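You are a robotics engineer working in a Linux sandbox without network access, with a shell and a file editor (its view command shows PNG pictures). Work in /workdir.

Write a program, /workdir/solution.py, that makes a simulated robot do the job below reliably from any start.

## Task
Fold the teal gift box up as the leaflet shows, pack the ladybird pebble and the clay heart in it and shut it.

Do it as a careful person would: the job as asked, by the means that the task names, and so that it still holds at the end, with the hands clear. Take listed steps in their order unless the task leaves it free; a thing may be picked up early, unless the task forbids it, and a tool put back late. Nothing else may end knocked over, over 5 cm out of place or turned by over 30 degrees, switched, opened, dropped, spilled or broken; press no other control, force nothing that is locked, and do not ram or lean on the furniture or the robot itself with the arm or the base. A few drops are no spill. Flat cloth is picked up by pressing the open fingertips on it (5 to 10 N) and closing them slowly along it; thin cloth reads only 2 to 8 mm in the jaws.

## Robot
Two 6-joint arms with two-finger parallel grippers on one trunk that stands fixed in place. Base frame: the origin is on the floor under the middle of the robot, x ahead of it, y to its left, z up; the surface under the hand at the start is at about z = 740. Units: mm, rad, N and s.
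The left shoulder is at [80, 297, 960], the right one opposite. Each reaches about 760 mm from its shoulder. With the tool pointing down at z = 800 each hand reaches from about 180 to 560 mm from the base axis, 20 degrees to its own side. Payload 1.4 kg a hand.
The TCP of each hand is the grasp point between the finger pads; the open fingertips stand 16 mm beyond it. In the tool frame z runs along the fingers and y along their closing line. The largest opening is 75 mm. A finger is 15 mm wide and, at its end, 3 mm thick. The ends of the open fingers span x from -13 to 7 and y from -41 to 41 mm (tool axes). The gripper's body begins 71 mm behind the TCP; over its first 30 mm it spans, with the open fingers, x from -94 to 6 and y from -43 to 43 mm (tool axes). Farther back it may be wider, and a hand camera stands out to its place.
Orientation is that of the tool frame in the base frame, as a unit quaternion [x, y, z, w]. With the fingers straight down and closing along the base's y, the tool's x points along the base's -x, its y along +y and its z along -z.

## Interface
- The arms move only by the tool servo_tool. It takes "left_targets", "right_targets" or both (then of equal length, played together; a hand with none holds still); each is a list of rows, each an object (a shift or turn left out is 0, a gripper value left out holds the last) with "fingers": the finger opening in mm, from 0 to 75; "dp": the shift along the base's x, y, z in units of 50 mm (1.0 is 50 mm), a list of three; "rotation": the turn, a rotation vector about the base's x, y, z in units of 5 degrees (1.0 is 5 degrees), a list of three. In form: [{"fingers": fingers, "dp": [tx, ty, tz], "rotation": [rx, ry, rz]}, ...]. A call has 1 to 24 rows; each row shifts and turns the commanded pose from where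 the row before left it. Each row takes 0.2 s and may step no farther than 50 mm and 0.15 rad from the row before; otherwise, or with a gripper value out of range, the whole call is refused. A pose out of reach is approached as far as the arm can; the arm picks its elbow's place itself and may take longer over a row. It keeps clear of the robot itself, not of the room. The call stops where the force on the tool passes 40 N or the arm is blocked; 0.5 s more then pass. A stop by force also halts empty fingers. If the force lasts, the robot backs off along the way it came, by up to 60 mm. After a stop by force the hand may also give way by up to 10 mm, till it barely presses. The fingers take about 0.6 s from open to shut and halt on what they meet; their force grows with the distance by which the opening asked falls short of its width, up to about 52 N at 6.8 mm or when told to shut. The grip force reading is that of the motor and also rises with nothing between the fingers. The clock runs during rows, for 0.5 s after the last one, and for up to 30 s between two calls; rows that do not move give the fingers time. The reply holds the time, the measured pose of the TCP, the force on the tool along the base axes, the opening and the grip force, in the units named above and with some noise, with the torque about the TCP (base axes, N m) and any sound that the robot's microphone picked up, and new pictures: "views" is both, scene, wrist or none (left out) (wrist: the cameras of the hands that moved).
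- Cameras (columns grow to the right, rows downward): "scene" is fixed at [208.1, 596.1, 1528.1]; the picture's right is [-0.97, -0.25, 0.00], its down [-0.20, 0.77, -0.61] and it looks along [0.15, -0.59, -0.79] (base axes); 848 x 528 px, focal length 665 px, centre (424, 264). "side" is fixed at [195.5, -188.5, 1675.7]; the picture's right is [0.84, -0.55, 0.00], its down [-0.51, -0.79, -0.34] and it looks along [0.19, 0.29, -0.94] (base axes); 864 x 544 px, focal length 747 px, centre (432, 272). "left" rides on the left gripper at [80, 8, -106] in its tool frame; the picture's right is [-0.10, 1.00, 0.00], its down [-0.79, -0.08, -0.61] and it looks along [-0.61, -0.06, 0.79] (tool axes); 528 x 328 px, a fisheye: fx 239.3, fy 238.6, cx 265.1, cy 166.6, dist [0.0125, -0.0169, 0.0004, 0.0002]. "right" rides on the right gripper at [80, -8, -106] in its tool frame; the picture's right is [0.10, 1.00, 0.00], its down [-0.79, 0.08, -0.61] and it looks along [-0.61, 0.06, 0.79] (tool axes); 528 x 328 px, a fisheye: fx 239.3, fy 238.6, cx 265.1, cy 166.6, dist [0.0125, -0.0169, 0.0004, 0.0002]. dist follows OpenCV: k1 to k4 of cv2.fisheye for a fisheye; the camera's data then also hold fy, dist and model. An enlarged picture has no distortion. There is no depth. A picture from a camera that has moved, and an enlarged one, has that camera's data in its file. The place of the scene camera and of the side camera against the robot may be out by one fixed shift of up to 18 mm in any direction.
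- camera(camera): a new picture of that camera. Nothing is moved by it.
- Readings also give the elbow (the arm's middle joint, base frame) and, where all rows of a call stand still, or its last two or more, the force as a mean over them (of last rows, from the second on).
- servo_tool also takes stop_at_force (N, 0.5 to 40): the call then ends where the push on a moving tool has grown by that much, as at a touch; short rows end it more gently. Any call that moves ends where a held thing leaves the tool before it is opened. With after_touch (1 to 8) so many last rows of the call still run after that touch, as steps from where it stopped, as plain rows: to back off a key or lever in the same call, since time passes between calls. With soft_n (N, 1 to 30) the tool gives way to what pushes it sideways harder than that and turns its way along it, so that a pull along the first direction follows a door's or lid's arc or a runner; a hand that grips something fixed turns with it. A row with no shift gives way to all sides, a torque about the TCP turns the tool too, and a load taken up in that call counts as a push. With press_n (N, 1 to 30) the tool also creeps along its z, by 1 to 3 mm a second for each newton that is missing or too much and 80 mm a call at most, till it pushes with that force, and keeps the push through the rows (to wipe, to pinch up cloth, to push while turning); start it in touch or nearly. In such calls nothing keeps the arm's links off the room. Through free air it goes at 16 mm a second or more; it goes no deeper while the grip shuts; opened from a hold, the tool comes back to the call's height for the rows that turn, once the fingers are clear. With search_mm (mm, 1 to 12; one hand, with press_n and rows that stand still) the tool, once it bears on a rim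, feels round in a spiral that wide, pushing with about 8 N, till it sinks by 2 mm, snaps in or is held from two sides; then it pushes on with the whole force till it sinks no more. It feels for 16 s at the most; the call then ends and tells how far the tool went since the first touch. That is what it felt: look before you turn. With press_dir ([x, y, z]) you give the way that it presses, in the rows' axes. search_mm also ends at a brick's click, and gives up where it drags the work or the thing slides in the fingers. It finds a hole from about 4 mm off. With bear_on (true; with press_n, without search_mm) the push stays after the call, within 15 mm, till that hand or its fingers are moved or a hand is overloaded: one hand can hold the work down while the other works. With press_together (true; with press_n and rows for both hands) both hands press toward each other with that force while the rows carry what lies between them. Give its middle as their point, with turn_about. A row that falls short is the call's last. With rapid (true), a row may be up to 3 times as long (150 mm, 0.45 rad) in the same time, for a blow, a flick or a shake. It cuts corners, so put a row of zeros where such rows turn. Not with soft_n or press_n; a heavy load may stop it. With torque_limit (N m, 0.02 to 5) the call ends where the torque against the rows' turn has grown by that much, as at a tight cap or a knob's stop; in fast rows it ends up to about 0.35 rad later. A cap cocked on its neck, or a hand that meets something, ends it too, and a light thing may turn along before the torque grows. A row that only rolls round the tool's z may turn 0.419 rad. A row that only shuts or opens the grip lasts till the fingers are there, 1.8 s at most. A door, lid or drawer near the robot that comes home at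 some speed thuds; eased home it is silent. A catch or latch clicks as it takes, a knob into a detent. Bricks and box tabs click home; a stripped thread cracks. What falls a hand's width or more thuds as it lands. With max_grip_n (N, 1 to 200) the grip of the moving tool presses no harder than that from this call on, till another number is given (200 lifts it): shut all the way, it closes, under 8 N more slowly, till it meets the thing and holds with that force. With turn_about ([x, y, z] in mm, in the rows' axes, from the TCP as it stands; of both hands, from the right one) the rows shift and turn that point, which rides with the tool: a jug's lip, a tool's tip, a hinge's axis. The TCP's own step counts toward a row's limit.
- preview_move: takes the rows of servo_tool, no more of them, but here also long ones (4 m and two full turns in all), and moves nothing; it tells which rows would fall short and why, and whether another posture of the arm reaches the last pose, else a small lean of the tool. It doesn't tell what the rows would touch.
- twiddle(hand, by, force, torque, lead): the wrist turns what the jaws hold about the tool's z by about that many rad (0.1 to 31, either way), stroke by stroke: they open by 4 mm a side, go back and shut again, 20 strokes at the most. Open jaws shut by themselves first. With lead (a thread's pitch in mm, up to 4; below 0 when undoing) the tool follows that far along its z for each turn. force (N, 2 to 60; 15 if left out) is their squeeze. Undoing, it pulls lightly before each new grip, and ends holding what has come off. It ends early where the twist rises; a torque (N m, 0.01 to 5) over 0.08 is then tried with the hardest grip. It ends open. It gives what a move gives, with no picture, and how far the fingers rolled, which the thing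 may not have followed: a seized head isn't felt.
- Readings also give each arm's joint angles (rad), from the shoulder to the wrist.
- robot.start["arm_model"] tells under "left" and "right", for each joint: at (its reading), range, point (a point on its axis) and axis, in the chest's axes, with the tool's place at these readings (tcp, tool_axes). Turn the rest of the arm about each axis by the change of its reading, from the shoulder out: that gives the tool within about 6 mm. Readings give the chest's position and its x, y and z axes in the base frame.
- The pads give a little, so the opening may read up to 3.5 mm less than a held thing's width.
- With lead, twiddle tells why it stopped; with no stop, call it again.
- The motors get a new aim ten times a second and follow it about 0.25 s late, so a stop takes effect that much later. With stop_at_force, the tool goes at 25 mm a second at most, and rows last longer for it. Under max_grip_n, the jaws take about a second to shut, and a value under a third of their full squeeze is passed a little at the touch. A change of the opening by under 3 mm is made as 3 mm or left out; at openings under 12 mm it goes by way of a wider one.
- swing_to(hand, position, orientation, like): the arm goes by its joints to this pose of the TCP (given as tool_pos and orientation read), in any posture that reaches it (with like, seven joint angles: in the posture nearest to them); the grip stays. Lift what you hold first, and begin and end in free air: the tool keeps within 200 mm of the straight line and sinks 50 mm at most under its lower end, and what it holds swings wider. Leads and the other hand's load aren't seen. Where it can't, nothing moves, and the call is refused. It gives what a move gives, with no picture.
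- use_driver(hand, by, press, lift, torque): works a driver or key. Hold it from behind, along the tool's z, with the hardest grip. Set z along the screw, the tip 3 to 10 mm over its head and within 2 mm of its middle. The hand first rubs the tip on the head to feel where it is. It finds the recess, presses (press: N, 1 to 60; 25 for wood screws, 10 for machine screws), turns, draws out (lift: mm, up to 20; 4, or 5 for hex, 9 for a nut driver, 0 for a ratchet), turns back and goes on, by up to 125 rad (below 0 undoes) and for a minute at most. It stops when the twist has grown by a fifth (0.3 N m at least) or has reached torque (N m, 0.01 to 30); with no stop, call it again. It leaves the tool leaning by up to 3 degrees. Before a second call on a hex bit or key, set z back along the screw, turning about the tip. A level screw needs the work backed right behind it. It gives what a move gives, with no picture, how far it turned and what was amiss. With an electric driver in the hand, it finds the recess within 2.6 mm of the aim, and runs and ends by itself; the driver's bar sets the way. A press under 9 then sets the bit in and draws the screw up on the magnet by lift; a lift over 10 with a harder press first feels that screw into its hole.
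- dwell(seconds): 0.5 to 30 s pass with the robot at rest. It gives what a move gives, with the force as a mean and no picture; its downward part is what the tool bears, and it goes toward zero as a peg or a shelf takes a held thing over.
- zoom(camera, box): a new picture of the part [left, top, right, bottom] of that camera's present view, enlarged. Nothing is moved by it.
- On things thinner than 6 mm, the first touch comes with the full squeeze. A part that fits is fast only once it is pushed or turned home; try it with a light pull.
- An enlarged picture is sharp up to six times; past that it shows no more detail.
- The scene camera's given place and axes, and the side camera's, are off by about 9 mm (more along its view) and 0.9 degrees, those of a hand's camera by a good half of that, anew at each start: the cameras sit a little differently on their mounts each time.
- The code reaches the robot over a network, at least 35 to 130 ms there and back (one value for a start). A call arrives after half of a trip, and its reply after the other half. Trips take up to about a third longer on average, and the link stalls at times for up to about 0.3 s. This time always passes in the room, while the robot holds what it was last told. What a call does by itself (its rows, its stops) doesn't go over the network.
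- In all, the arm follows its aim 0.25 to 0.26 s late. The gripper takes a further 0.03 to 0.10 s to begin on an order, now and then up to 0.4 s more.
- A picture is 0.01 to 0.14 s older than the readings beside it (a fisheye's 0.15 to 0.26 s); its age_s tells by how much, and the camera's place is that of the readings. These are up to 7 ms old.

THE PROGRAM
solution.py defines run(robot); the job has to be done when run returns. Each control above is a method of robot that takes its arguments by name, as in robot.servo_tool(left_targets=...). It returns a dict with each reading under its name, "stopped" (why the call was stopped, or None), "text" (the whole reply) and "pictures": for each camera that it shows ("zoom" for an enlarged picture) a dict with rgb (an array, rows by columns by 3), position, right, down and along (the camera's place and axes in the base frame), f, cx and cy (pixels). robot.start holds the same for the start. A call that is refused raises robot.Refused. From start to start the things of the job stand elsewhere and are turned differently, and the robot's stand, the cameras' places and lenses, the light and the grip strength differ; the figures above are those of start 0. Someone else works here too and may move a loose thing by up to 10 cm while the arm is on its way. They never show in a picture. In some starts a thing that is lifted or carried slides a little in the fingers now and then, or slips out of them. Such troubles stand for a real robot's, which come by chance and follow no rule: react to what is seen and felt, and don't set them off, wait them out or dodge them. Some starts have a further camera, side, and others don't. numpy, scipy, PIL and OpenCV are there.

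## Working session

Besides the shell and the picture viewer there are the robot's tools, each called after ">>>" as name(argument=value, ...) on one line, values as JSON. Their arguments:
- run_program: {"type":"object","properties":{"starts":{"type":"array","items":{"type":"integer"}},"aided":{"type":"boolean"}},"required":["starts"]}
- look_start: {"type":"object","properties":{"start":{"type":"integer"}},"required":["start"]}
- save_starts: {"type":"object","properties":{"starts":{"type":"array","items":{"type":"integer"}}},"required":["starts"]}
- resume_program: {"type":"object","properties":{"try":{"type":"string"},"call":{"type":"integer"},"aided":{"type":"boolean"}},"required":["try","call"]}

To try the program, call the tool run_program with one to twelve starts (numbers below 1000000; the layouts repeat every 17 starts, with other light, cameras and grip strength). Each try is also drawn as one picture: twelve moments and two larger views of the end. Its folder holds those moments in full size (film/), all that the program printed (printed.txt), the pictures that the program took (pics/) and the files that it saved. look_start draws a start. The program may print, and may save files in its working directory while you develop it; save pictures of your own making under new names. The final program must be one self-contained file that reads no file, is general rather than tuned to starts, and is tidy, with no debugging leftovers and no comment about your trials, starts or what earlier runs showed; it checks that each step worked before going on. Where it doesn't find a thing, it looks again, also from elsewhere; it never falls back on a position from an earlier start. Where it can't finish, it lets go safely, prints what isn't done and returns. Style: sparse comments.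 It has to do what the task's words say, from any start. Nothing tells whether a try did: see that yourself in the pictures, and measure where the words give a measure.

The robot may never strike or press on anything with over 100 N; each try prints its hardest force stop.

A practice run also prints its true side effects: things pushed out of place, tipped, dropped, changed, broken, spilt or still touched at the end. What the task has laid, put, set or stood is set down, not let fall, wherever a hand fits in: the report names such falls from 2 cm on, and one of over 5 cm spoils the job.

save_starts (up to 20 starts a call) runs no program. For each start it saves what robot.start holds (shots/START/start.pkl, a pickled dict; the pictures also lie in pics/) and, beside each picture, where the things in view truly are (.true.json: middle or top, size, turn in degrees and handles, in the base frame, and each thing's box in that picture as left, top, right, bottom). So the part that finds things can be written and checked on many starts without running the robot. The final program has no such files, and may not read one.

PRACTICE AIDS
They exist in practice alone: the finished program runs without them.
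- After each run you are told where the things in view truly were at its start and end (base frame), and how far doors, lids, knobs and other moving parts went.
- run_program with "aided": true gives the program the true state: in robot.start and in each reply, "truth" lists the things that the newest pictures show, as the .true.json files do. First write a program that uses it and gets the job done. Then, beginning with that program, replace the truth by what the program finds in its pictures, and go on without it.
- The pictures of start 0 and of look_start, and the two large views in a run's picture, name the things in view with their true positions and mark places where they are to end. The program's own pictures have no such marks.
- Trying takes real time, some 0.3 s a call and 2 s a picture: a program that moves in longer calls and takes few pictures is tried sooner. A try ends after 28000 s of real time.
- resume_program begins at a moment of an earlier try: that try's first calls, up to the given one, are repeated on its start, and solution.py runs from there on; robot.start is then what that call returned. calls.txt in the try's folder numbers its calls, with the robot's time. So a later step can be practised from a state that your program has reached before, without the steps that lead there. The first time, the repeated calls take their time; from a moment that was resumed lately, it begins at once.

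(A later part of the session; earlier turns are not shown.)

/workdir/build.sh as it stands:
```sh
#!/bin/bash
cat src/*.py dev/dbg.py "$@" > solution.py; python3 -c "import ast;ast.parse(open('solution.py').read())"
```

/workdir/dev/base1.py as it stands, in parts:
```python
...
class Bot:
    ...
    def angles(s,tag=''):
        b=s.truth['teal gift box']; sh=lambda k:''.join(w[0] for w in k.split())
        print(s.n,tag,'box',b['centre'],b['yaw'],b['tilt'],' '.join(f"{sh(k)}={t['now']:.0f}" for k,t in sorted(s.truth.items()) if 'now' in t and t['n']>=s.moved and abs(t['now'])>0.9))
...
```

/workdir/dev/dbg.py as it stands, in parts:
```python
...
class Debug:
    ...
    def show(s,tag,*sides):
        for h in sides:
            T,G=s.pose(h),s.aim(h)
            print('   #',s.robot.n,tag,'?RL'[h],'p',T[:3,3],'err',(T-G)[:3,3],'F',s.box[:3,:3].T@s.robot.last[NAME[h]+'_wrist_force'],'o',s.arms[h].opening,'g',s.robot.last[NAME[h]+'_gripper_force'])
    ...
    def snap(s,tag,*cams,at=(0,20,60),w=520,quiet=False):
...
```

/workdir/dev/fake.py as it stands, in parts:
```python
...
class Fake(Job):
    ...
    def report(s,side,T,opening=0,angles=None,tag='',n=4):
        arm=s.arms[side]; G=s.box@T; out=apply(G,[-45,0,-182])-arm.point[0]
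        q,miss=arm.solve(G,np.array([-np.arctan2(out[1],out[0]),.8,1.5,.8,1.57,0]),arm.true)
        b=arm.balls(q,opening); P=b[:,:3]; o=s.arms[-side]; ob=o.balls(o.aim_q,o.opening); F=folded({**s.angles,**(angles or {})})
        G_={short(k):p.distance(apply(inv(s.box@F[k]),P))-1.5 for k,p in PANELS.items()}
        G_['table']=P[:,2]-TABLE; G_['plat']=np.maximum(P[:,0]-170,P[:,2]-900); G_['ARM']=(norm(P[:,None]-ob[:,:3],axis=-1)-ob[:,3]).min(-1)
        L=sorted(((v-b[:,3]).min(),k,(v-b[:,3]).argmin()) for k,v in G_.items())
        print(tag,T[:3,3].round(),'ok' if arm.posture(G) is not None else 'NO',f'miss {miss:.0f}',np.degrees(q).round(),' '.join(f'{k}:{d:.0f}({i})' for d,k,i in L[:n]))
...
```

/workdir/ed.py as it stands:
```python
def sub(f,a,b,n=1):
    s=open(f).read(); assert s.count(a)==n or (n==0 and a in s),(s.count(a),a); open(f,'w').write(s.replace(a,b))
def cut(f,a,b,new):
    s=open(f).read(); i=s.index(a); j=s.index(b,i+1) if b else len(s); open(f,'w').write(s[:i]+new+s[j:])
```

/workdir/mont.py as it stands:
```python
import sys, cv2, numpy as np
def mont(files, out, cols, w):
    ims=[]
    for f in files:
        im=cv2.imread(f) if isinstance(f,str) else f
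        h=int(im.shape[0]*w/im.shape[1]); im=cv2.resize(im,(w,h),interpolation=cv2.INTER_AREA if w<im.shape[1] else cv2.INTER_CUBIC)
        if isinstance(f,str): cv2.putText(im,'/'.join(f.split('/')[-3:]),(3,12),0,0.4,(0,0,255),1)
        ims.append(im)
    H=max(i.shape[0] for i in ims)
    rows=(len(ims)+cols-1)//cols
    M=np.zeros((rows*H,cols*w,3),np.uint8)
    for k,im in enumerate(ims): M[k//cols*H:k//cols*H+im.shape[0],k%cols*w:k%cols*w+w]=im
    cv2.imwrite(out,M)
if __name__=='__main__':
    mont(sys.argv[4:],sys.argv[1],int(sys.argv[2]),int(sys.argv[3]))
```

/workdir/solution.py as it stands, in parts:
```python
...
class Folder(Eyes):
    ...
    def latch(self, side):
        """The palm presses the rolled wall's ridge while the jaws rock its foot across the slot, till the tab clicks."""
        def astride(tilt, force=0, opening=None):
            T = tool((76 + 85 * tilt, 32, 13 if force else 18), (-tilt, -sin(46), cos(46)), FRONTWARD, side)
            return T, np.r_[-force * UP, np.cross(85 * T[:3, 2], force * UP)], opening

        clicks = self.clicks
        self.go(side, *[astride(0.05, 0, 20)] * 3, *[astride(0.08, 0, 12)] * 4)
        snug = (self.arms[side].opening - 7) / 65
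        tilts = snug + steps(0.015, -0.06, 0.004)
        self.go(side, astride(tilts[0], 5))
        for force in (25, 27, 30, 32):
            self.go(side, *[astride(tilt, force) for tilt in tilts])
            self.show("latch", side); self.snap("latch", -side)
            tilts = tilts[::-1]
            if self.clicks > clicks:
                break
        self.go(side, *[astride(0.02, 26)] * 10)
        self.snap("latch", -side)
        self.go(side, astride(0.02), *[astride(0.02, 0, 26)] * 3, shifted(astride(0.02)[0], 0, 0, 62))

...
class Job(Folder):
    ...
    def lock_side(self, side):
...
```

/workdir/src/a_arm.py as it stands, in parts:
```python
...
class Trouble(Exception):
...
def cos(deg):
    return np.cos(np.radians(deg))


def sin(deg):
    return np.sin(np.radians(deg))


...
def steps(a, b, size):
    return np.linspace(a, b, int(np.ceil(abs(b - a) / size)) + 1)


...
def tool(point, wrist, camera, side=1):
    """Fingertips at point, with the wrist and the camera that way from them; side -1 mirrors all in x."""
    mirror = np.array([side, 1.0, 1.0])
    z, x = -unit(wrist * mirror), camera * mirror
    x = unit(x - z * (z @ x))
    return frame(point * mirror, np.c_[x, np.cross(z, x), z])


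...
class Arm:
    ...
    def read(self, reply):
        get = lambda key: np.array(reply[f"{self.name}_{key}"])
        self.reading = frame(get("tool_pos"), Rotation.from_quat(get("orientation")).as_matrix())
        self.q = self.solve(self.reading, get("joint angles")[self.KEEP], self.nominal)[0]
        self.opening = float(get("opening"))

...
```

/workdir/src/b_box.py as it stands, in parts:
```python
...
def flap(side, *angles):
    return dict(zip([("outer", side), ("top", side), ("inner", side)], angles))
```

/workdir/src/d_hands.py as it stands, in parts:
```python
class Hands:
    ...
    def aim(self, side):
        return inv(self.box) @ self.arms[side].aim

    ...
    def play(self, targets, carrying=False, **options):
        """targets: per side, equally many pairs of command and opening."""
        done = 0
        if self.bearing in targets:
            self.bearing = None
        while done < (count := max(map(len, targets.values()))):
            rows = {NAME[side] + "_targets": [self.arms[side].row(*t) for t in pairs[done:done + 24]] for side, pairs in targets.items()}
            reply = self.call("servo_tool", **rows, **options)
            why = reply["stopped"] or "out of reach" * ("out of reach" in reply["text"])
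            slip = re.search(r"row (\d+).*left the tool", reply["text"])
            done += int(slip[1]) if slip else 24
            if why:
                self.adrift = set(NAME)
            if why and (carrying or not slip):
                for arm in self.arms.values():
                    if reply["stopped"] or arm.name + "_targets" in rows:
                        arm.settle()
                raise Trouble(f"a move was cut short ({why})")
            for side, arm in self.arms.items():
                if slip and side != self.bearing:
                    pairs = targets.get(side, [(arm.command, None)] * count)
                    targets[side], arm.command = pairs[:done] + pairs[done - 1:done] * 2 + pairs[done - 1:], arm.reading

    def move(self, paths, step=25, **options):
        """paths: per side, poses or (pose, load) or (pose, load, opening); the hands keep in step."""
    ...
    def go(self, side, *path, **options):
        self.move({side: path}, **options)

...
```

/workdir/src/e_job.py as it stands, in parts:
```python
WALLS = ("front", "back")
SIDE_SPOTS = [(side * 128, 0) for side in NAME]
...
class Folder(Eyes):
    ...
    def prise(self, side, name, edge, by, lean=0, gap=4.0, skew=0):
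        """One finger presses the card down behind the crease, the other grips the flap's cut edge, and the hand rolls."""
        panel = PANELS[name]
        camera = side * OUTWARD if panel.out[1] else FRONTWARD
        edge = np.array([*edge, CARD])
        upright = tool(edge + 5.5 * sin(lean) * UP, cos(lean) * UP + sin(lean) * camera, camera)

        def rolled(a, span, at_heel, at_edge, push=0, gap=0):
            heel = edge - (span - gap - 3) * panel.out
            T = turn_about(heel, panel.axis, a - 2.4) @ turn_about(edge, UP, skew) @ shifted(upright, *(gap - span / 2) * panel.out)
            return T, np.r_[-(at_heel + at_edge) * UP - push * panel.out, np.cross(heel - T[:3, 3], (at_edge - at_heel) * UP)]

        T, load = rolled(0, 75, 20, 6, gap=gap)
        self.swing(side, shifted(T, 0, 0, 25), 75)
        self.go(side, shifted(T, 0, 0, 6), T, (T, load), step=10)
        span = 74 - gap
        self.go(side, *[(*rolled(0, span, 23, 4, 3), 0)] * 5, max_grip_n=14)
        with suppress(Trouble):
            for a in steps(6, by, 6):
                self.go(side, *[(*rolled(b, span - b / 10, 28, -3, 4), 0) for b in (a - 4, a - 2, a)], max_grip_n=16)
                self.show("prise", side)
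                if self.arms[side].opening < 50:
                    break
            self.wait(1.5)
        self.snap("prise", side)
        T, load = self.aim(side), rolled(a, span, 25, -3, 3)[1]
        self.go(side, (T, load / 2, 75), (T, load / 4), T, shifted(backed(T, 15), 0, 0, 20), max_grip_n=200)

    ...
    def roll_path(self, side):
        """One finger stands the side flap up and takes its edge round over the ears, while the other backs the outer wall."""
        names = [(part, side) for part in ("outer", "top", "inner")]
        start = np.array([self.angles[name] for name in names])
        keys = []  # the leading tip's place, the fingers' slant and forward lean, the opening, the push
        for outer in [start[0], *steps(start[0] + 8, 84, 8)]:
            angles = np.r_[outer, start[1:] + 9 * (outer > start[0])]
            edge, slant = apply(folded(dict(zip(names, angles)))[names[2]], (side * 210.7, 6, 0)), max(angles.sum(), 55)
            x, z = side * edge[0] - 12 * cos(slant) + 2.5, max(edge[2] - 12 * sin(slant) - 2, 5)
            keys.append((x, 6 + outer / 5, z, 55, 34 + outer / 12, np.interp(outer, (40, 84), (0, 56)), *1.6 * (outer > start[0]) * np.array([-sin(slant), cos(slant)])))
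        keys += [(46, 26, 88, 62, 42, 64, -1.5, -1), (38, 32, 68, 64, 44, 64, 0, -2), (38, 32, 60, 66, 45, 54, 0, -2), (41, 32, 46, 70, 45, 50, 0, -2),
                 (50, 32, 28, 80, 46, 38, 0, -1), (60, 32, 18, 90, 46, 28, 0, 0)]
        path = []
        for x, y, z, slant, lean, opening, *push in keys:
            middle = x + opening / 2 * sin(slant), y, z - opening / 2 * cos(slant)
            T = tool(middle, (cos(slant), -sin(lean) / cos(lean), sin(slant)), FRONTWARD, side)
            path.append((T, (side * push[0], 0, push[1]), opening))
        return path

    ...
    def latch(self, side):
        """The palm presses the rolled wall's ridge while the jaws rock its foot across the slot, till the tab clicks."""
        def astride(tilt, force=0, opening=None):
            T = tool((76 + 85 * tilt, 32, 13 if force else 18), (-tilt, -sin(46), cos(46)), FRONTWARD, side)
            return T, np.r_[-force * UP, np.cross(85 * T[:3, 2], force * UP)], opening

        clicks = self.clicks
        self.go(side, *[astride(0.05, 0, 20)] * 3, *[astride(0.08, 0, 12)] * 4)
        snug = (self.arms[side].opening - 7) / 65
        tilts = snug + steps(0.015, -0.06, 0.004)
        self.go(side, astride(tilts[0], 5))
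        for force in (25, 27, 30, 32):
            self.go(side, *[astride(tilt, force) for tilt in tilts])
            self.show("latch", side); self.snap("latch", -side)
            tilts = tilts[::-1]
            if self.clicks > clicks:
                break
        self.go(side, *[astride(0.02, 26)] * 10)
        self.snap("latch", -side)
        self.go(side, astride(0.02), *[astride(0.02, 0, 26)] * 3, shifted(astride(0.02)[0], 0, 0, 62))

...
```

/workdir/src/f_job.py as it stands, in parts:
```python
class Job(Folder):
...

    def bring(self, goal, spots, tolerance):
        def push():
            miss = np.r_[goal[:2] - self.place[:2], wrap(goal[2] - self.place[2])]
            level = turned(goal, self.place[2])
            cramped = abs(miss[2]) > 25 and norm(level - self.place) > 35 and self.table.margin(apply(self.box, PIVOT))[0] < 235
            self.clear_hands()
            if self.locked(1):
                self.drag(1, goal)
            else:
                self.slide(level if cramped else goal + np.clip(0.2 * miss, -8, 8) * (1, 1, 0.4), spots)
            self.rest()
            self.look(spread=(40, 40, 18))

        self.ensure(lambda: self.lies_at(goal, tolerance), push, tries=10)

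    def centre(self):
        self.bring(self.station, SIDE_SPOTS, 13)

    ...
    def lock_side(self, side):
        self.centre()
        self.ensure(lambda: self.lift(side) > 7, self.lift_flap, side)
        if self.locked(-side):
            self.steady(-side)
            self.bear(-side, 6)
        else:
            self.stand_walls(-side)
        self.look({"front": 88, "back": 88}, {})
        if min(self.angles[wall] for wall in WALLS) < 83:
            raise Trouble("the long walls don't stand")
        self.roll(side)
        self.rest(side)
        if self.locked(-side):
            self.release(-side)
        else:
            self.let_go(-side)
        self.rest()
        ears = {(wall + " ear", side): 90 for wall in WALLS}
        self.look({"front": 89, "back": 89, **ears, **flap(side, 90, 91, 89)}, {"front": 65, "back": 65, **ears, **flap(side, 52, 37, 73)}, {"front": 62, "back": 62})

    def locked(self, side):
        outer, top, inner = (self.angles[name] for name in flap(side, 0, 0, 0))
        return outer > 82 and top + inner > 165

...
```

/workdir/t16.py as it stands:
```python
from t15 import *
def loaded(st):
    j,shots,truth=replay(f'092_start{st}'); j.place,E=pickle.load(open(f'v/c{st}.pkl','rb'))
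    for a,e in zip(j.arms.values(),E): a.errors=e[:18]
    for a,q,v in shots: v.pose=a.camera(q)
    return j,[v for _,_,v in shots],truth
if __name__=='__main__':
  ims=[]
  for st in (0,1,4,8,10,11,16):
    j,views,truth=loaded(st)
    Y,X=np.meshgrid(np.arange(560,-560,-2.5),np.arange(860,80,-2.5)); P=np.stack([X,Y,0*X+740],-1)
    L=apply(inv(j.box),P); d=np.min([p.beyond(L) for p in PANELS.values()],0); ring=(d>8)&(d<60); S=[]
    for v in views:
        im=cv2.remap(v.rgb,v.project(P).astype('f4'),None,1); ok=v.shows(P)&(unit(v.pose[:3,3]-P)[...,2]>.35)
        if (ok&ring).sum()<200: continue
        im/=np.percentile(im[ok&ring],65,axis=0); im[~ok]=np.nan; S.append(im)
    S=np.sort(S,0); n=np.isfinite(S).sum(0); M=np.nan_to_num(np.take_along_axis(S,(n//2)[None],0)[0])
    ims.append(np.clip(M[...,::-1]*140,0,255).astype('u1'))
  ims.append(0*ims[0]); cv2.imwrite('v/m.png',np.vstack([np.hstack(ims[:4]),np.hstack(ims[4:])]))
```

>>> resume_program(try="099_start8", call=350, aided=true)

```text
start 8: the program ran to its end; ended at 673 s after 45 calls; force stops 0; side effects: none; picture: runs/103_start8/film.png
truly, at the start (base frame, mm): teal gift box middle [309.0, -129.0, 741.0], turned -100.0 degrees; ladybird pebble middle [437.0, 144.0, 751.0], turned -143.0 degrees; teal gift box inside top [313.0, -130.0, 743.0], turned -100.0 degrees; clay heart middle [444.0, -338.0, 748.0], turned 18.0 degrees; teal gift box right outer wall middle [289.0, -241.0, 741.0], turned to -0.0 degrees (shut 90.0, open 0.0); teal gift box right back ear middle [368.0, -243.0, 741.0], turned to 0.0 degrees (shut 90.0, open 0.0); teal gift box right wall top middle [283.0, -274.0, 741.0], turned to -0.0 degrees (shut 90.0, open 0.0); teal gift box right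 inner wall middle [277.0, -307.0, 741.0], turned to -0.0 degrees (shut 90.0, open 0.0); teal gift box right front ear middle [214.0, -214.0, 741.0], turned to -0.0 degrees (shut 90.0, open 0.0); mercury ball middle [323.0, 563.0, 773.0], turned -170.0 degrees; teal gift box back wall middle [388.0, -143.0, 741.0], turned to -0.0 degrees (shut 90.0, open 0.0); teal gift box right lid wing middle [447.0, -250.0, 741.0], turned to 0.0 degrees (shut 90.0, open 0.0); teal gift box front wall middle [232.0, -115.0, 741.0], turned to 0.0 degrees (shut 90.0, open 0.0); teal gift box lid middle [464.0, -157.0, 741.0], turned to -0.0 degrees (shut 90.0, open 0.0); neptune ball middle [473.0, 563.0, 781.0], turned -170.0 degrees; teal gift box left back ear middle [404.0, -44.0, 741.0], turned to 0.0 degrees (shut 90.0, open 0.0)
truly, at the end (base frame, mm): teal gift box middle [435.0, -17.0, 741.0], turned -86.0 degrees; ladybird pebble middle [544.0, 208.0, 751.0], turned 127.0 degrees; teal gift box inside top [439.0, -17.0, 743.0], turned -86.0 degrees; clay heart middle [524.0, -319.0, 748.0], turned -11.0 degrees; teal gift box right lid wing middle [492.0, -108.0, 850.0], turned to -0.1 degrees (shut 90.0, open 0.0); teal gift box right wall top middle [440.0, -97.0, 802.0], turned to 91.5 degrees (shut 90.0, open 0.0); teal gift box right front ear middle [412.0, -99.0, 771.0], turned to 89.5 degrees (shut 90.0, open 0.0); teal gift box left lid wing middle [480.0, 80.0, 850.0], turned to 0.1 degrees (shut 90.0, open 0.0); teal gift box right outer wall middle [440.0, -100.0, 772.0], turned to 89.5 degrees (shut 90.0, open 0.0); teal gift box right inner wall middle [440.0, -93.0, 773.0], turned to 87.9 degrees (shut 90.0, open 0.0); teal gift box left wall top middle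 [430.0, 63.0, 802.0], turned to 93.0 degrees (shut 90.0, open 0.0); teal gift box left outer wall middle [430.0, 66.0, 772.0], turned to 89.5 degrees (shut 90.0, open 0.0); teal gift box left front ear middle [402.0, 61.0, 771.0], turned to 89.4 degrees (shut 90.0, open 0.0); teal gift box left inner wall middle [430.0, 59.0, 772.0], turned to 86.3 degrees (shut 90.0, open 0.0); teal gift box left back ear middle [458.0, 65.0, 771.0], turned to 89.4 degrees (shut 90.0, open 0.0); teal gift box tuck flap middle [488.0, -14.0, 924.0], turned to 0.0 degrees (shut 90.0, open 0.0)
truly, parts that move: teal gift box right outer wall turns from 90 (shut) to 0 (open) degrees: -0 at the start, -0.1 to 90.5 on the way, 89.5 at the end; teal gift box right back ear turns from 90 (shut) to 0 (open) degrees: 0 at the start, -1 to 167.5 on the way, 89.5 at the end; teal gift box right wall top turns from 90 (shut) to 0 (open) degrees: -0 at the start, -0 to 93 on the way, 91.5 at the end; teal gift box right inner wall turns from 90 (shut) to 0 (open) degrees: -0 at the start, -0 to 138.1 on the way, 87.9 at the end; teal gift box right front ear turns from 90 (shut) to 0 (open) degrees: -0 at the start, -0 to 171.9 on the way, 89.5 at the end; teal gift box back wall turns from 90 (shut) to 0 (open) degrees: -0 at the start, -0 to 89.4 on the way, 89.4 at the end; teal gift box right lid wing turns from 90 (shut) to 0 (open) degrees: 0 at the start, -0.2 to 3.2 on the way, -0.1 at the end; teal gift box front wall turns from 90 (shut) to 0 (open) degrees: 0 at the start, 0 to 121.4 on the way, 89.4 at the end
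```

```bash
cd /workdir && sed -E 's/ (feL|beL|oL|feR|beR|oR|tR|iR|front|back)=(8[6-9]|9[0-4])//g' runs/103*/out.txt | cut -c1-150 | head -40
```

```text
360 lock_side [419.8 -17.7 -86.2]  | err [1.2 0.8 0.3]  sh 0.94 
   # 363 roll L p [-71.3  33.9  25.3] err [2.7 1.9 7.3] F [-2.6 -2.4  4. ] o 28.0 g 0.0
365   roll [433.0, -16.0, 741.0] -86.0 0 tL=24 iL=132
  >> 366 stopped in row 7 (left hand): the held thing left the tool; the commanded pose is now the measured one
   369 3 [-83.  32.  10.] e [ 1. -0. -3.] [0. 0. 1.] F [ 2. -1. 24.] o 12.9 g 7.5 [434.0, -17.0, 741.0] -86.0 tL=64 iL=116
   370 6 [-82.  32.  10.] e [ 0. -0. -3.] [ 1. -0.  1.] F [ 3.  1. 24.] o 12.2 g 2.1 [434.0, -17.0, 741.0] -86.0 tL=65 iL=115
  >> 371 stopped in row 3 (left hand): the held thing left the tool; the commanded pose is now the measured one
   372 9 [-81.  32.   8.] e [ 1.  0. -5.] [-0. -1.  1.] F [ 2.  0. 25.] o 11.9 g 0.4 [435.0, -18.0, 741.0] -87.0 tL=71 iL=108
  >> 373 heard: click
   373 12 [-81.  33.   6.] e [-0.  1. -7.] [ 0. -0.  1.] F [ 4.  1. 25.] o 11.5 g 0.0 [435.0, -18.0, 741.0] -87.0 tL=94 iL=87
   374 15 [-80.  32.   6.] e [-0.  0. -7.] [-0. -0.  1.] F [ 3.  1. 24.] o 11.9 g 0.2 [435.0, -18.0, 741.0] -87.0 tL=93 iL=86
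   375 18 [-80.  32.   6.] e [-1.  0. -7.] [-0.  0.  1.] F [ 3.  2. 26.] o 11.9 g 0.1 [435.0, -18.0, 741.0] -87.0 tL=93 iL=86
   376 21 [-80.  32.   6.] e [-2.  0. -7.] [-0.  1.  1.] F [ 5.  2. 24.] o 11.5 g 0.0 [435.0, -18.0, 741.0] -87.0 tL=93 iL=86
   # 376 latch L p [-79.8  32.2   5.9] err [-1.6  0.2 -7.1] F [ 4.8  2.5 24.4] o 11.5 g 0.0
377   latch [435.0, -18.0, 741.0] -87.0 0 tL=93 iL=86
   378 3 [-80.  32.   6.] e [-2.  0. -7.] [-0.  1.  1.] F [ 5.  2. 24.] o 11.5 g 0.2 [435.0, -18.0, 741.0] -87.0 tL=93 iL=86
   379 6 [-80.  32.   6.] e [-2.  0. -7.] [-0.  1.  1.] F [ 5.  2. 25.] o 11.5 g 0.1 [435.0, -18.0, 741.0] -87.0 tL=93 iL=86
   380 9 [-80.  32.   6.] e [-2.  0. -7.] [-0.  1.  1.] F [ 5.  2. 25.] o 11.5 g 0.1 [435.0, -18.0, 741.0] -87.0 tL=93 iL=86
   381 12 [-80.  32.   6.] e [-2.  0. -7.] [-0.  1.  1.] F [ 4.  2. 25.] o 11.5 g 0.0 [435.0, -18.0, 741.0] -87.0 tL=93 iL=86
382   latch [435.0, -18.0, 741.0] -87.0 0 tL=93 iL=86
395 lock_side [423.  -19.7 -87. ] tL=93 iL=86 | err [ 1.9 -0.1  0.1] tL=-4 iL=3 sh 0.93 
   CHEAT
```

```bash
cd /workdir; cat > dev/x2.py <<'EOF'
def main(j):
    j.cheat=True; j.patience=0; j.lock_side(-1)
EOF
./build.sh runs/099_start8/mark_lockright.txt dev/x2.py; python3 - <<'EOF'
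import sys; sys.path.insert(0,'/workdir')
from ed import *
sub('solution.py','(25, 27, 30, 32)','(14, 17, 20, 23, 27, 30, 33, 36)'); sub('solution.py','if self.clicks > clicks:','if 0:')
EOF
```

```text
(no output)
```

>>> resume_program(try="099_start8", call=350, aided=true)

```text
start 8: the program ran to its end; ended at 667 s after 29 calls; force stops 1, the hardest at 40 N; side effects: gift box right side is still touched; gift box right inner is still touched; gift box left roll is still touched; picture: runs/104_start8/film.png
truly, at the start (base frame, mm): teal gift box middle [309.0, -129.0, 741.0], turned -100.0 degrees; ladybird pebble middle [437.0, 144.0, 751.0], turned -143.0 degrees; teal gift box inside top [313.0, -130.0, 743.0], turned -100.0 degrees; clay heart middle [444.0, -338.0, 748.0], turned 18.0 degrees; teal gift box right outer wall middle [289.0, -241.0, 741.0], turned to -0.0 degrees (shut 90.0, open 0.0); teal gift box right back ear middle [368.0, -243.0, 741.0], turned to 0.0 degrees (shut 90.0, open 0.0); teal gift box right wall top middle [283.0, -274.0, 741.0], turned to -0.0 degrees (shut 90.0, open 0.0); teal gift box right inner wall middle [277.0, -307.0, 741.0], turned to -0.0 degrees (shut 90.0, open 0.0); teal gift box right front ear middle [214.0, -214.0, 741.0], turned to -0.0 degrees (shut 90.0, open 0.0); mercury ball middle [323.0, 563.0, 773.0], turned -170.0 degrees; teal gift box back wall middle [388.0, -143.0, 741.0], turned to -0.0 degrees (shut 90.0, open 0.0); teal gift box right lid wing middle [447.0, -250.0, 741.0], turned to 0.0 degrees (shut 90.0, open 0.0); teal gift box front wall middle [232.0, -115.0, 741.0], turned to 0.0 degrees (shut 90.0, open 0.0); teal gift box lid middle [464.0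, -157.0, 741.0], turned to -0.0 degrees (shut 90.0, open 0.0); neptune ball middle [473.0, 563.0, 781.0], turned -170.0 degrees; teal gift box left back ear middle [404.0, -44.0, 741.0], turned to 0.0 degrees (shut 90.0, open 0.0)
truly, at the end (base frame, mm): teal gift box middle [438.0, -21.0, 742.0], turned -87.0 degrees; ladybird pebble middle [544.0, 208.0, 751.0], turned 127.0 degrees; teal gift box inside top [442.0, -21.0, 744.0], turned -87.0 degrees; clay heart middle [524.0, -319.0, 748.0], turned -11.0 degrees; teal gift box left back ear middle [461.0, 60.0, 772.0], turned to 89.6 degrees (shut 90.0, open 0.0); teal gift box left inner wall middle [434.0, 56.0, 773.0], turned to 88.8 degrees (shut 90.0, open 0.0); teal gift box left outer wall middle [433.0, 62.0, 773.0], turned to 89.6 degrees (shut 90.0, open 0.0); teal gift box right front ear middle [414.0, -102.0, 771.0], turned to 89.6 degrees (shut 90.0, open 0.0); teal gift box right wall top middle [442.0, -101.0, 803.0], turned to 93.4 degrees (shut 90.0, open 0.0); teal gift box right inner wall middle [442.0, -98.0, 773.0], turned to 87.1 degrees (shut 90.0, open 0.0); teal gift box right outer wall middle [442.0, -104.0, 773.0], turned to 90.1 degrees (shut 90.0, open 0.0); teal gift box left wall top middle [433.0, 59.0, 803.0], turned to 91.2 degrees (shut 90.0, open 0.0); teal gift box left front ear middle [406.0, 57.0, 771.0], turned to 89.7 degrees (shut 90.0, open 0.0); teal gift box back wall middle [487.0, -18.0, 773.0], turned to 89.4 degrees (shut 90.0, open 0.0); teal gift box front wall middle [388.0, -24.0, 772.0], turned to 89.4 degrees (shut 90.0, open 0.0); teal gift box left lid wing middle [483.0, 76.0, 851.0], turned to 0.1 degrees (shut 90.0, open 0.0)
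truly, parts that move: teal gift box right outer wall turns from 90 (shut) to 0 (open) degrees: -0 at the start, -0 to 90.2 on the way, 90.1 at the end; teal gift box right back ear turns from 90 (shut) to 0 (open) degrees: 0 at the start, 0 to 89.5 on the way, 89.5 at the end; teal gift box right wall top turns from 90 (shut) to 0 (open) degrees: -0 at the start, -0 to 93.4 on the way, 93.4 at the end; teal gift box right inner wall turns from 90 (shut) to 0 (open) degrees: -0 at the start, -0 to 87.7 on the way, 87.1 at the end; teal gift box right front ear turns from 90 (shut) to 0 (open) degrees: -0 at the start, -0 to 89.7 on the way, 89.6 at the end; teal gift box back wall turns from 90 (shut) to 0 (open) degrees: -0 at the start, -0 to 89.4 on the way, 89.4 at the end; teal gift box right lid wing turns from 90 (shut) to 0 (open) degrees: 0 at the start, -0.1 to 0 on the way, -0.1 at the end; teal gift box front wall turns from 90 (shut) to 0 (open) degrees: 0 at the start, 0 to 89.4 on the way, 89.4 at the end
```

```bash
cd /workdir && sed -E 's/ (feL|beL|oL|feR|beR|oR|tR|iR|front|back)=(8[6-9]|9[0-4])//g' runs/104*/out.txt | cut -c1-130 | head -40
```

```text
360 lock_side [419.8 -17.7 -86.1]  | err [1.5 0.6 0.2]  sh 0.94 
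   # 363 roll L p [-70.2  33.1  25.1] err [3.8 1.1 7.1] F [-4.2 -4.4  4. ] o 28.3 g 1.2
365   roll [433.0, -16.0, 741.0] -86.0 0 tL=15 iL=139
  >> 366 stopped in row 7 (left hand): the held thing left the tool; the commanded pose is now the measured one
   # 369 latch L p [-77.7  35.2  14.8] err [-2.2  3.2  1.8] F [ 2.   1.4 12.3] o 10.5 g 1.2
370   latch [435.0, -17.0, 741.0] -87.0 0 tL=63 iL=116
   # 371 latch L p [-77.3  31.9  11.5] err [ 4.5 -0.1 -1.5] F [-4.1 -2.3 17.1] o 11.9 g 9.2
372   latch [435.0, -17.0, 741.0] -87.0 0 tL=69 iL=109
   # 373 latch L p [-79.2  30.7  10. ] err [-3.8 -1.3 -3. ] F [ 4.9  3.2 19.7] o 10.5 g 0.7
374   latch [435.0, -17.0, 741.0] -87.0 0 tL=70 iL=109
  >> 375 heard: click
   # 375 latch L p [-78.2  30.2   7.5] err [ 3.7 -1.8 -5.5] F [-2.  -0.6 20.9] o 11.2 g 5.4
376   latch [435.0, -17.0, 741.0] -87.0 0 tL=94 iL=86
   # 377 latch L p [-79.4  29.6   5.6] err [-3.9 -2.4 -7.4] F [ 5.9  5.4 23. ] o 12.9 g 0.1
378   latch [435.0, -17.0, 741.0] -87.0 0 tL=94 iL=86
  >> 379 stopped in row 20 (left hand): the force on the tool passed its limit at 40 N (the readings are from after the stop); the
TROUBLE a move was cut short (stopped in row 20 (left hand): the force on the tool passed its limit at 40 N (the readings are from
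```

```bash
cd /workdir && cat > /tmp/e.py <<'EOF'
from ed import *
f='src/e_job.py'
cut(f,'        clicks = self.clicks\n','        self.go(side, *[astride(0.02, 26)]','''        clicks, holder = self.clicks, (self.aim(-side), self.arms[-side].load)
        self.go(side, *[astride(0.05, 0, 20)] * 3, *[astride(0.08, 0, 12)] * 4)
        tilts = (self.arms[side].opening - 7) / 65 + steps(0.015, -0.06, 0.0035)
        for force in (23, 25, 25, 27, 27, 29, 31, 33):
            try:
                self.go(side, astride(tilts[0], 5), *[astride(tilt, force) for tilt in tilts])
            except Trouble:
                self.move({side: [astride(tilts[-1], 5)], -side: [holder]})
            self.show("latch", side); self.snap("latch", -side)
            tilts = tilts[::-1]
            if self.clicks > clicks:
                break
''')
sub(f,'''        self.go(side, *[astride(0.02, 26)] * 10)
        self.snap("latch", -side)
''','''        self.go(side, *[astride(0.03, 24)] * 8)
''')
sub(f,'''        keys = []  #''','''        bite, keys = np.interp(start[1:].sum(), (25, 70), (12, 45)), []  #''')
sub(f,'x, z = side * edge[0] - 12 * cos(slant) + 2.5, max(edge[2] - 12 * sin(slant) - 2, 5)','x, z = side * edge[0] - bite * cos(slant) + 3 * sin(slant), max(edge[2] - bite * sin(slant) - 3 * cos(slant), 5)')
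sub('src/d_hands.py','''                raise Trouble(f"a move was cut''','''                self.bearing = None
                raise Trouble(f"a move was cut''')
f='src/f_job.py'
sub(f,'''{"front": 65, "back": 65, **ears, **flap(side, 52, 37, 73)}, {"front": 62, "back": 62})''','''*self.half_rolled(side))''')
sub(f,'''    def locked(self''','''    def half_rolled(self, side):
        walls = {} if self.locked(-side) else dict.fromkeys(WALLS, 70)
        return [{**walls, **flap(side, *angles)} for angles in ((50, 30, 75), (50, 0, 78), (45, 5, 25), (10, 5, 80), (0, 0, 20))]

    def locked(self''')
sub(f,'''        self.bring(self.station, SIDE_SPOTS, 13)''','''        with suppress(Trouble):
            self.bring(self.station, SIDE_SPOTS, 14, 2)''')
sub(f,'def bring(self, goal, spots, tolerance):','def bring(self, goal, spots, tolerance, tries=10):'); sub(f,'push, tries=10','push, tries=tries')
EOF
python3 -c "exec(open('/tmp/e.py').read())"; cat > t19.py <<'EOF'
from t16 import *
j,views,truth=loaded(4); j.place=np.array([420,0,-90.]); j.angles.update({'back':91,'front':72,('back ear',-1):98,('front ear',-1):100})
for wy in (.1,0,-.1,-.2):
  for cy in (0,-.3):
    T=tool((55,18,52),(sin(48),wy,cos(48)),(0,cy,1),-1); j.report(-1,T,0,tag=(wy,cy),n=3)
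EOF
python3 t19.py; rm -f v/m.png; ls runs/099_start8/film; python3 mont.py v/m.png 2 800 runs/099_start8/film/0[23]*
```

```text
(0.1, 0) [-55.  18.  52.] ok miss 0 [10. 51. 97. 31. 41. 92.] wL:-9(14) beL:-4(1) tuck:3(29)
(0.1, -0.3) [-55.  18.  52.] ok miss 0 [10. 53. 91. 34. 41. 71.] wL:-12(14) beL:-4(1) back:9(3)
(0, 0) [-55.  18.  52.] ok miss 0 [ 11.  46. 107.  16.  43. 104.] wL:-7(16) beL:-3(1) tuck:6(29)
(0, -0.3) [-55.  18.  52.] ok miss 0 [ 11.  48. 102.  20.  42.  82.] wL:-15(16) beL:-4(1) back:14(3)
(-0.1, 0) [-55.  18.  52.] NO miss 0 [ 12.  43. 117.   2.  45. 116.] beL:-2(1) wL:0(16) tuck:11(29)
(-0.1, -0.3) [-55.  18.  52.] ok miss 0 [ 11.  44. 112.   6.  45.  92.] wL:-8(16) beL:-3(1) back:19(3)
(-0.2, 0) [-55.  18.  52.] NO miss 30 [ 13.  40. 125. -11.  48. 118.] beL:1(1) wL:11(16) feL:17(1)
(-0.2, -0.3) [-55.  18.  52.] ok miss 0 [ 12.  42. 120.  -8.  47. 103.] beL:-2(1) wL:2(16) back:22(1)
00_0s.png
01_38s.png
02_60s.png
03_97s.png
04_132s.png
05_186s.png
06_237s.png
07_339s.png
08_425s.png
09_588s.png
10_690s.png
11_787s.png
```

```bash
cd /workdir && ls && wc -l src/*.py dev/*.py && cat build.sh && cat dev/dbg.py && cat dev/x2.py
```

```text
bak
build.sh
dev
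ed.py
last.sh
lg.py
lk.py
mont.py
pics
runs
shots
sm.py
solution.py
src
start0
t1.py
t10.py
t11.py
t12.py
t13.py
t14.py
t15.py
t16.py
t17.py
t18.py
t19.py
t2.py
t20.py
t21.py
t22.py
t23.py
t3.py
t4.py
t5.py
t6.py
t7.py
t8.py
t9.py
v
   213 src/a_arm.py
    91 src/b_box.py
   172 src/c_view.py
    88 src/c_world.py
   145 src/d_hands.py
   153 src/d_sight.py
   302 src/e_job.py
   298 src/f_job.py
   138 dev/arm.py
    60 dev/base0.py
    71 dev/base1.py
     3 dev/cal15.py
     4 dev/cal7.py
   113 dev/dbg.py
    19 dev/e1.py
    24 dev/e2.py
    35 dev/e3.py
    47 dev/fake.py
    36 dev/kin.py
    44 dev/track0.py
    12 dev/util.py
    14 dev/x1.py
     2 dev/x2.py
     7 dev/x3.py
  2091 total
#!/bin/bash
cat src/*.py dev/dbg.py "$@" > solution.py; python3 -c "import ast;ast.parse(open('solution.py').read())"


import pickle, builtins, traceback, zlib, base64, time, sys
np.set_printoptions(precision=1, suppress=True, linewidth=200)
_out=open('out.txt','w')
def print(*a): builtins.print(*a,file=_out,flush=True)
TN={'front wall':'front','back wall':'back','lid':'lid','tuck flap':'tuck'}
for _s,_n in NAME.items():
    for _a,_b in (('front ear','front ear'),('back ear','back ear'),('lid wing','wing'),('outer wall','outer'),('wall top','top'),('inner wall','inner')): TN[f'{_n} {_a}']=(_b,_s)
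def short(k): return k if isinstance(k,str) else ''.join(w[0] for w in k[0].split())+'?RL'[k[1]]
def fmt(A): return ' '.join(f'{short(k)}={v:.0f}' for k,v in A.items() if abs(v)>1.5)
class Spy:
    def __init__(s,robot):
        s.r=robot; s.start=robot.start; s.Refused=robot.Refused; s.n=globals().get('N0',0); s.truth={}; s.log=[]; s.moved=0; s.t=0; s.note(robot.start)
    def note(s,r):
        for t in r.get('truth',[]): s.truth[t['name'].replace('teal gift box ','')]=dict(t,n=s.n)
    def fresh(s): return {k:t for k,t in s.truth.items() if t['n']>=s.moved}
    def true_angles(s): return {TN[k]:s.fresh()[k]['now'] for k in TN if k in s.fresh()}
    def __getattr__(s,name):
        def f(**kw):
            r=getattr(s.r,name)(**kw); s.n+=1
            if 'left_tool_pos' in r: s.moved=s.n; s.t=r['time']; s.last=r
            s.note(r)
            s.log.append(dict(n=s.n,name=name,r={k:v for k,v in r.items() if k!='pictures'}))
            for l in r['text'].split('\n'):
                if not l.startswith(('left_','right_','time','chest','left joints','right joints','taken','stops so far')) and 'times; it has' not in l and l.strip(): print('  >>',s.n,l[:200])
            return r
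        return f
class Debug:
    trace=0
    def go(s,side,*path,**kw):
        if not s.trace or len(path)<8: return super().go(side,*path,**kw)
        for k in range(0,len(path),s.trace):
            super().go(side,*path[k:k+s.trace],**dict(kw,views='wrist')); T,G=s.pose(side),s.aim(side); b=s.robot.truth['teal gift box']
            s.save(s.robot.last['pictures'][NAME[side]],'tr')
            print('  ',s.robot.n,k+s.trace,T[:3,3].round(),'e',(T-G)[:3,3].round(),np.degrees(rotvec(T[:3,:3]@G[:3,:3].T)).round(),'F',(s.box[:3,:3].T@s.robot.last[NAME[side]+'_wrist_force']).round(),'o',s.arms[side].opening,'g',s.robot.last[NAME[side]+'_gripper_force'],b['centre'],b['yaw'],fmt(s.robot.true_angles()))
    def show(s,tag,*sides):
        for h in sides:
            T,G=s.pose(h),s.aim(h)
            print('   #',s.robot.n,tag,'?RL'[h],'p',T[:3,3],'err',(T-G)[:3,3],'F',s.box[:3,:3].T@s.robot.last[NAME[h]+'_wrist_force'],'o',s.arms[h].opening,'g',s.robot.last[NAME[h]+'_gripper_force'])
    def save(s,p,tag): cv2.imwrite(f'p{s.robot.n:03d}_{tag}.jpg',p['rgb'][...,::-1])
    def snap(s,tag,*cams,at=(0,20,60),w=520,quiet=False):
        for cam in cams or ('scene',):
            if cam in NAME: s.save(s.robot.camera(camera=NAME[cam])['pictures'][NAME[cam]],tag); continue
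            if not hasattr(s,'_c'+cam): setattr(s,'_c'+cam,s.robot.camera(camera=cam)['pictures'][cam])
            c=getattr(s,'_c'+cam); d=apply(s.box,at)-c['position']; z=d@c['along']
            u=d@c['right']/z*c['f']+c['cx']; v=d@c['down']/z*c['f']+c['cy']; k=w/2*c['f']/z
            s.save(s.robot.zoom(camera=cam,box=[int(max(0,u-k)),int(max(0,v-k*.63)),int(min(u+k,c['rgb'].shape[1])),int(min(v+k*.63,c['rgb'].shape[0]))])['pictures']['zoom'],tag)
        b=s.robot.truth.get('teal gift box')
        if b and not quiet: print(s.robot.n,' ',tag,b['centre'],b['yaw'],b['tilt'],fmt({k:v for k,v in s.robot.true_angles().items() if abs(v-s.angles[k])>1.5}))
    def note(s,*a): print(s.robot.n,*a)
    def mark(s,tag):
        st=dict(job={k:getattr(s,k,None) for k in ('place','angles','station','outset','G','bearing')},table=vars(s.table),items={h:i.place for h,i in s.items.items()},
                arms={h:{k:getattr(a,k) for k in ('errors','command','aim_q','load','lead','mount')} for h,a in s.arms.items()},
                start=dict(arm_model=s.robot.start['arm_model'],pictures={n:dict(s.robot.start['pictures'][n],rgb=0*s.robot.start['pictures'][n]['rgb']) for n in NAME.values()}))
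        open(f'mark_{tag}.txt','w').write(f'\nSTATE={base64.b64encode(zlib.compress(pickle.dumps(st)))!r}\nN0={s.robot.n}\n'); print('MARK',tag,s.robot.n,f't={s.robot.t:.0f} cpu={time.process_time():.0f}')
    def restore(s,st):
        vars(s).update(st['job']); s.table=Table.__new__(Table); vars(s.table).update(st['table'])
        for h in NAME: vars(s.arms[h]).update(st['arms'][h]); s.items[h].place=st['items'][h]
RAW=[]; LOOKS=[]
class View(View):
    def __init__(s,picture,pose,balls):
        RAW.append((dict(picture,rgb=cv2.imencode('.jpg',picture['rgb'][...,::-1],[1,96,7,0x111111])[1]),pose,balls)); super().__init__(picture,pose,balls)
class Oracle(Debug,Job):
    cheat=False; patience=3
    def recover(s):
        s.patience-=1
        if s.patience<0: raise KeyboardInterrupt
        super().recover()
    def mine(s,x,y,yaw):
        T=s.G@on_table(x,y,yaw); return np.array([*T[:2,3],wrap(np.degrees(np.arctan2(T[1,0],T[0,0]))+90)-90])
    def true_place(s):
        t=s.robot.fresh(); b=s.robot.truth['teal gift box']
        F=folded({**s.angles,**s.robot.true_angles()}); P=[[0,0]]; Q=[b['centre'][:2]]
        for k,n in TN.items():
            if k in t and (isinstance(n,str) or n[0] in('outer','top','inner')): P.append(apply(F[n],PANELS[n].hinge)[:2]); Q.append(t[k]['pivot'][:2])
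        P,Q=np.array(P)@[1,1j],np.array(Q)@[1,1j]; z=np.sum((Q-Q.mean())*np.conj(P-P.mean()))+3000*np.exp(1j*np.radians(b['yaw'])); z/=abs(z); c=Q.mean()-z*P.mean()
        return np.array([c.real,c.imag,np.degrees(np.angle(z))] if np.abs(c+z*P-Q).max()<2 else [*b['centre'][:2],b['yaw']])
    def calibrate(s,shots):
        pickle.dump((RAW[-len(shots):],[(a.name,q) for a,q,_ in shots]),open(f'cal{s.robot.n}.pkl','wb'))
        r=super().calibrate(shots); s.snap('cal'); s.G=s.box@inv(on_table(*s.true_place())); return r
    def look(s,*guesses,**kw):
        RAW.clear(); d=dict(n=s.robot.n,place=s.place,angles=dict(s.angles),guesses=guesses,kw=kw,who=sys._getframe(1).f_code.co_name); fail=None
        try: super().look(*guesses,**kw)
        except Trouble as e: fail=e
        s.snap(d['who'],quiet=True); P=s.mine(*s.true_place()); A=s.robot.true_angles(); tilt=s.robot.truth['teal gift box']['tilt']
        LOOKS.append(dict(d,raw=RAW[:],arms={h:dict(vars(a)) for h,a in s.arms.items()},last={k:v for k,v in s.robot.last.items() if k not in('truth','pictures')},true=(P,A,tilt),got=(s.place,dict(s.angles))))
        print(s.robot.n,d['who'],P,*[f'tilt {tilt}']*(tilt>1),fmt({k:v for k,v in A.items() if abs(v-d['angles'][k])>1.5}),'| err',s.place-P,fmt({k:s.angles[k]-v for k,v in A.items()}),f'sh {s.fit.share:.2f}','FAIL'*bool(fail))
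        if s.cheat and (fail or norm(s.place-P)>2.5 or max([abs(s.angles[k]-v) for k,v in A.items()],default=0)>4): s.place=P; s.angles={**s.angles,**A}; print('   CHEAT')
        elif fail: raise fail
    def track(s,*a):
        s.fit=super().track(*a); return s.fit
    def find(s,item):
        super().find(item); t=s.robot.truth.get(item.name)
        if t: P=s.mine(*t['centre'][:2],t['yaw']); print(s.robot.n,item.name,P,t['centre'][2],t['tilt'],'err',item.place[:2]-P[:2],round(wrap(item.place[2]-P[2])))
def run(robot):
    spy=Spy(robot)
    try:
        st=pickle.loads(zlib.decompress(base64.b64decode(STATE))) if 'STATE' in globals() else None
        if st: spy.start=dict(spy.start,**st['start'])
        j=Oracle(spy)
        if st: j.restore(st)
        main(j)
    except Trouble as e: print('TROUBLE',e)
    except KeyboardInterrupt: print('ABORT')
    except Exception: print(traceback.format_exc())
    finally: pickle.dump(spy.log,open('log.pkl','wb')); pickle.dump(LOOKS,open('looks.pkl','wb'))
def chain(j,first='prepare',last='close'):
    names=[f.__name__ for f in j.STEPS]
    for n in names[names.index(first):names.index(last)+1]: getattr(j,n)(); j.mark(n)
def closeup(j,side,P,half,tag):
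    arm,lens=j.arms[side],j.lenses[side]; m=np.clip(lens.project(apply(inv(arm.camera(arm.links)),P)),half,lens.size-half)
    j.save(j.robot.zoom(camera=arm.name,box=[int(p) for p in (*m-half,*m+half)])['pictures']['zoom'],tag)
def main(j):
    j.cheat=True; j.patience=0; j.lock_side(-1)
```

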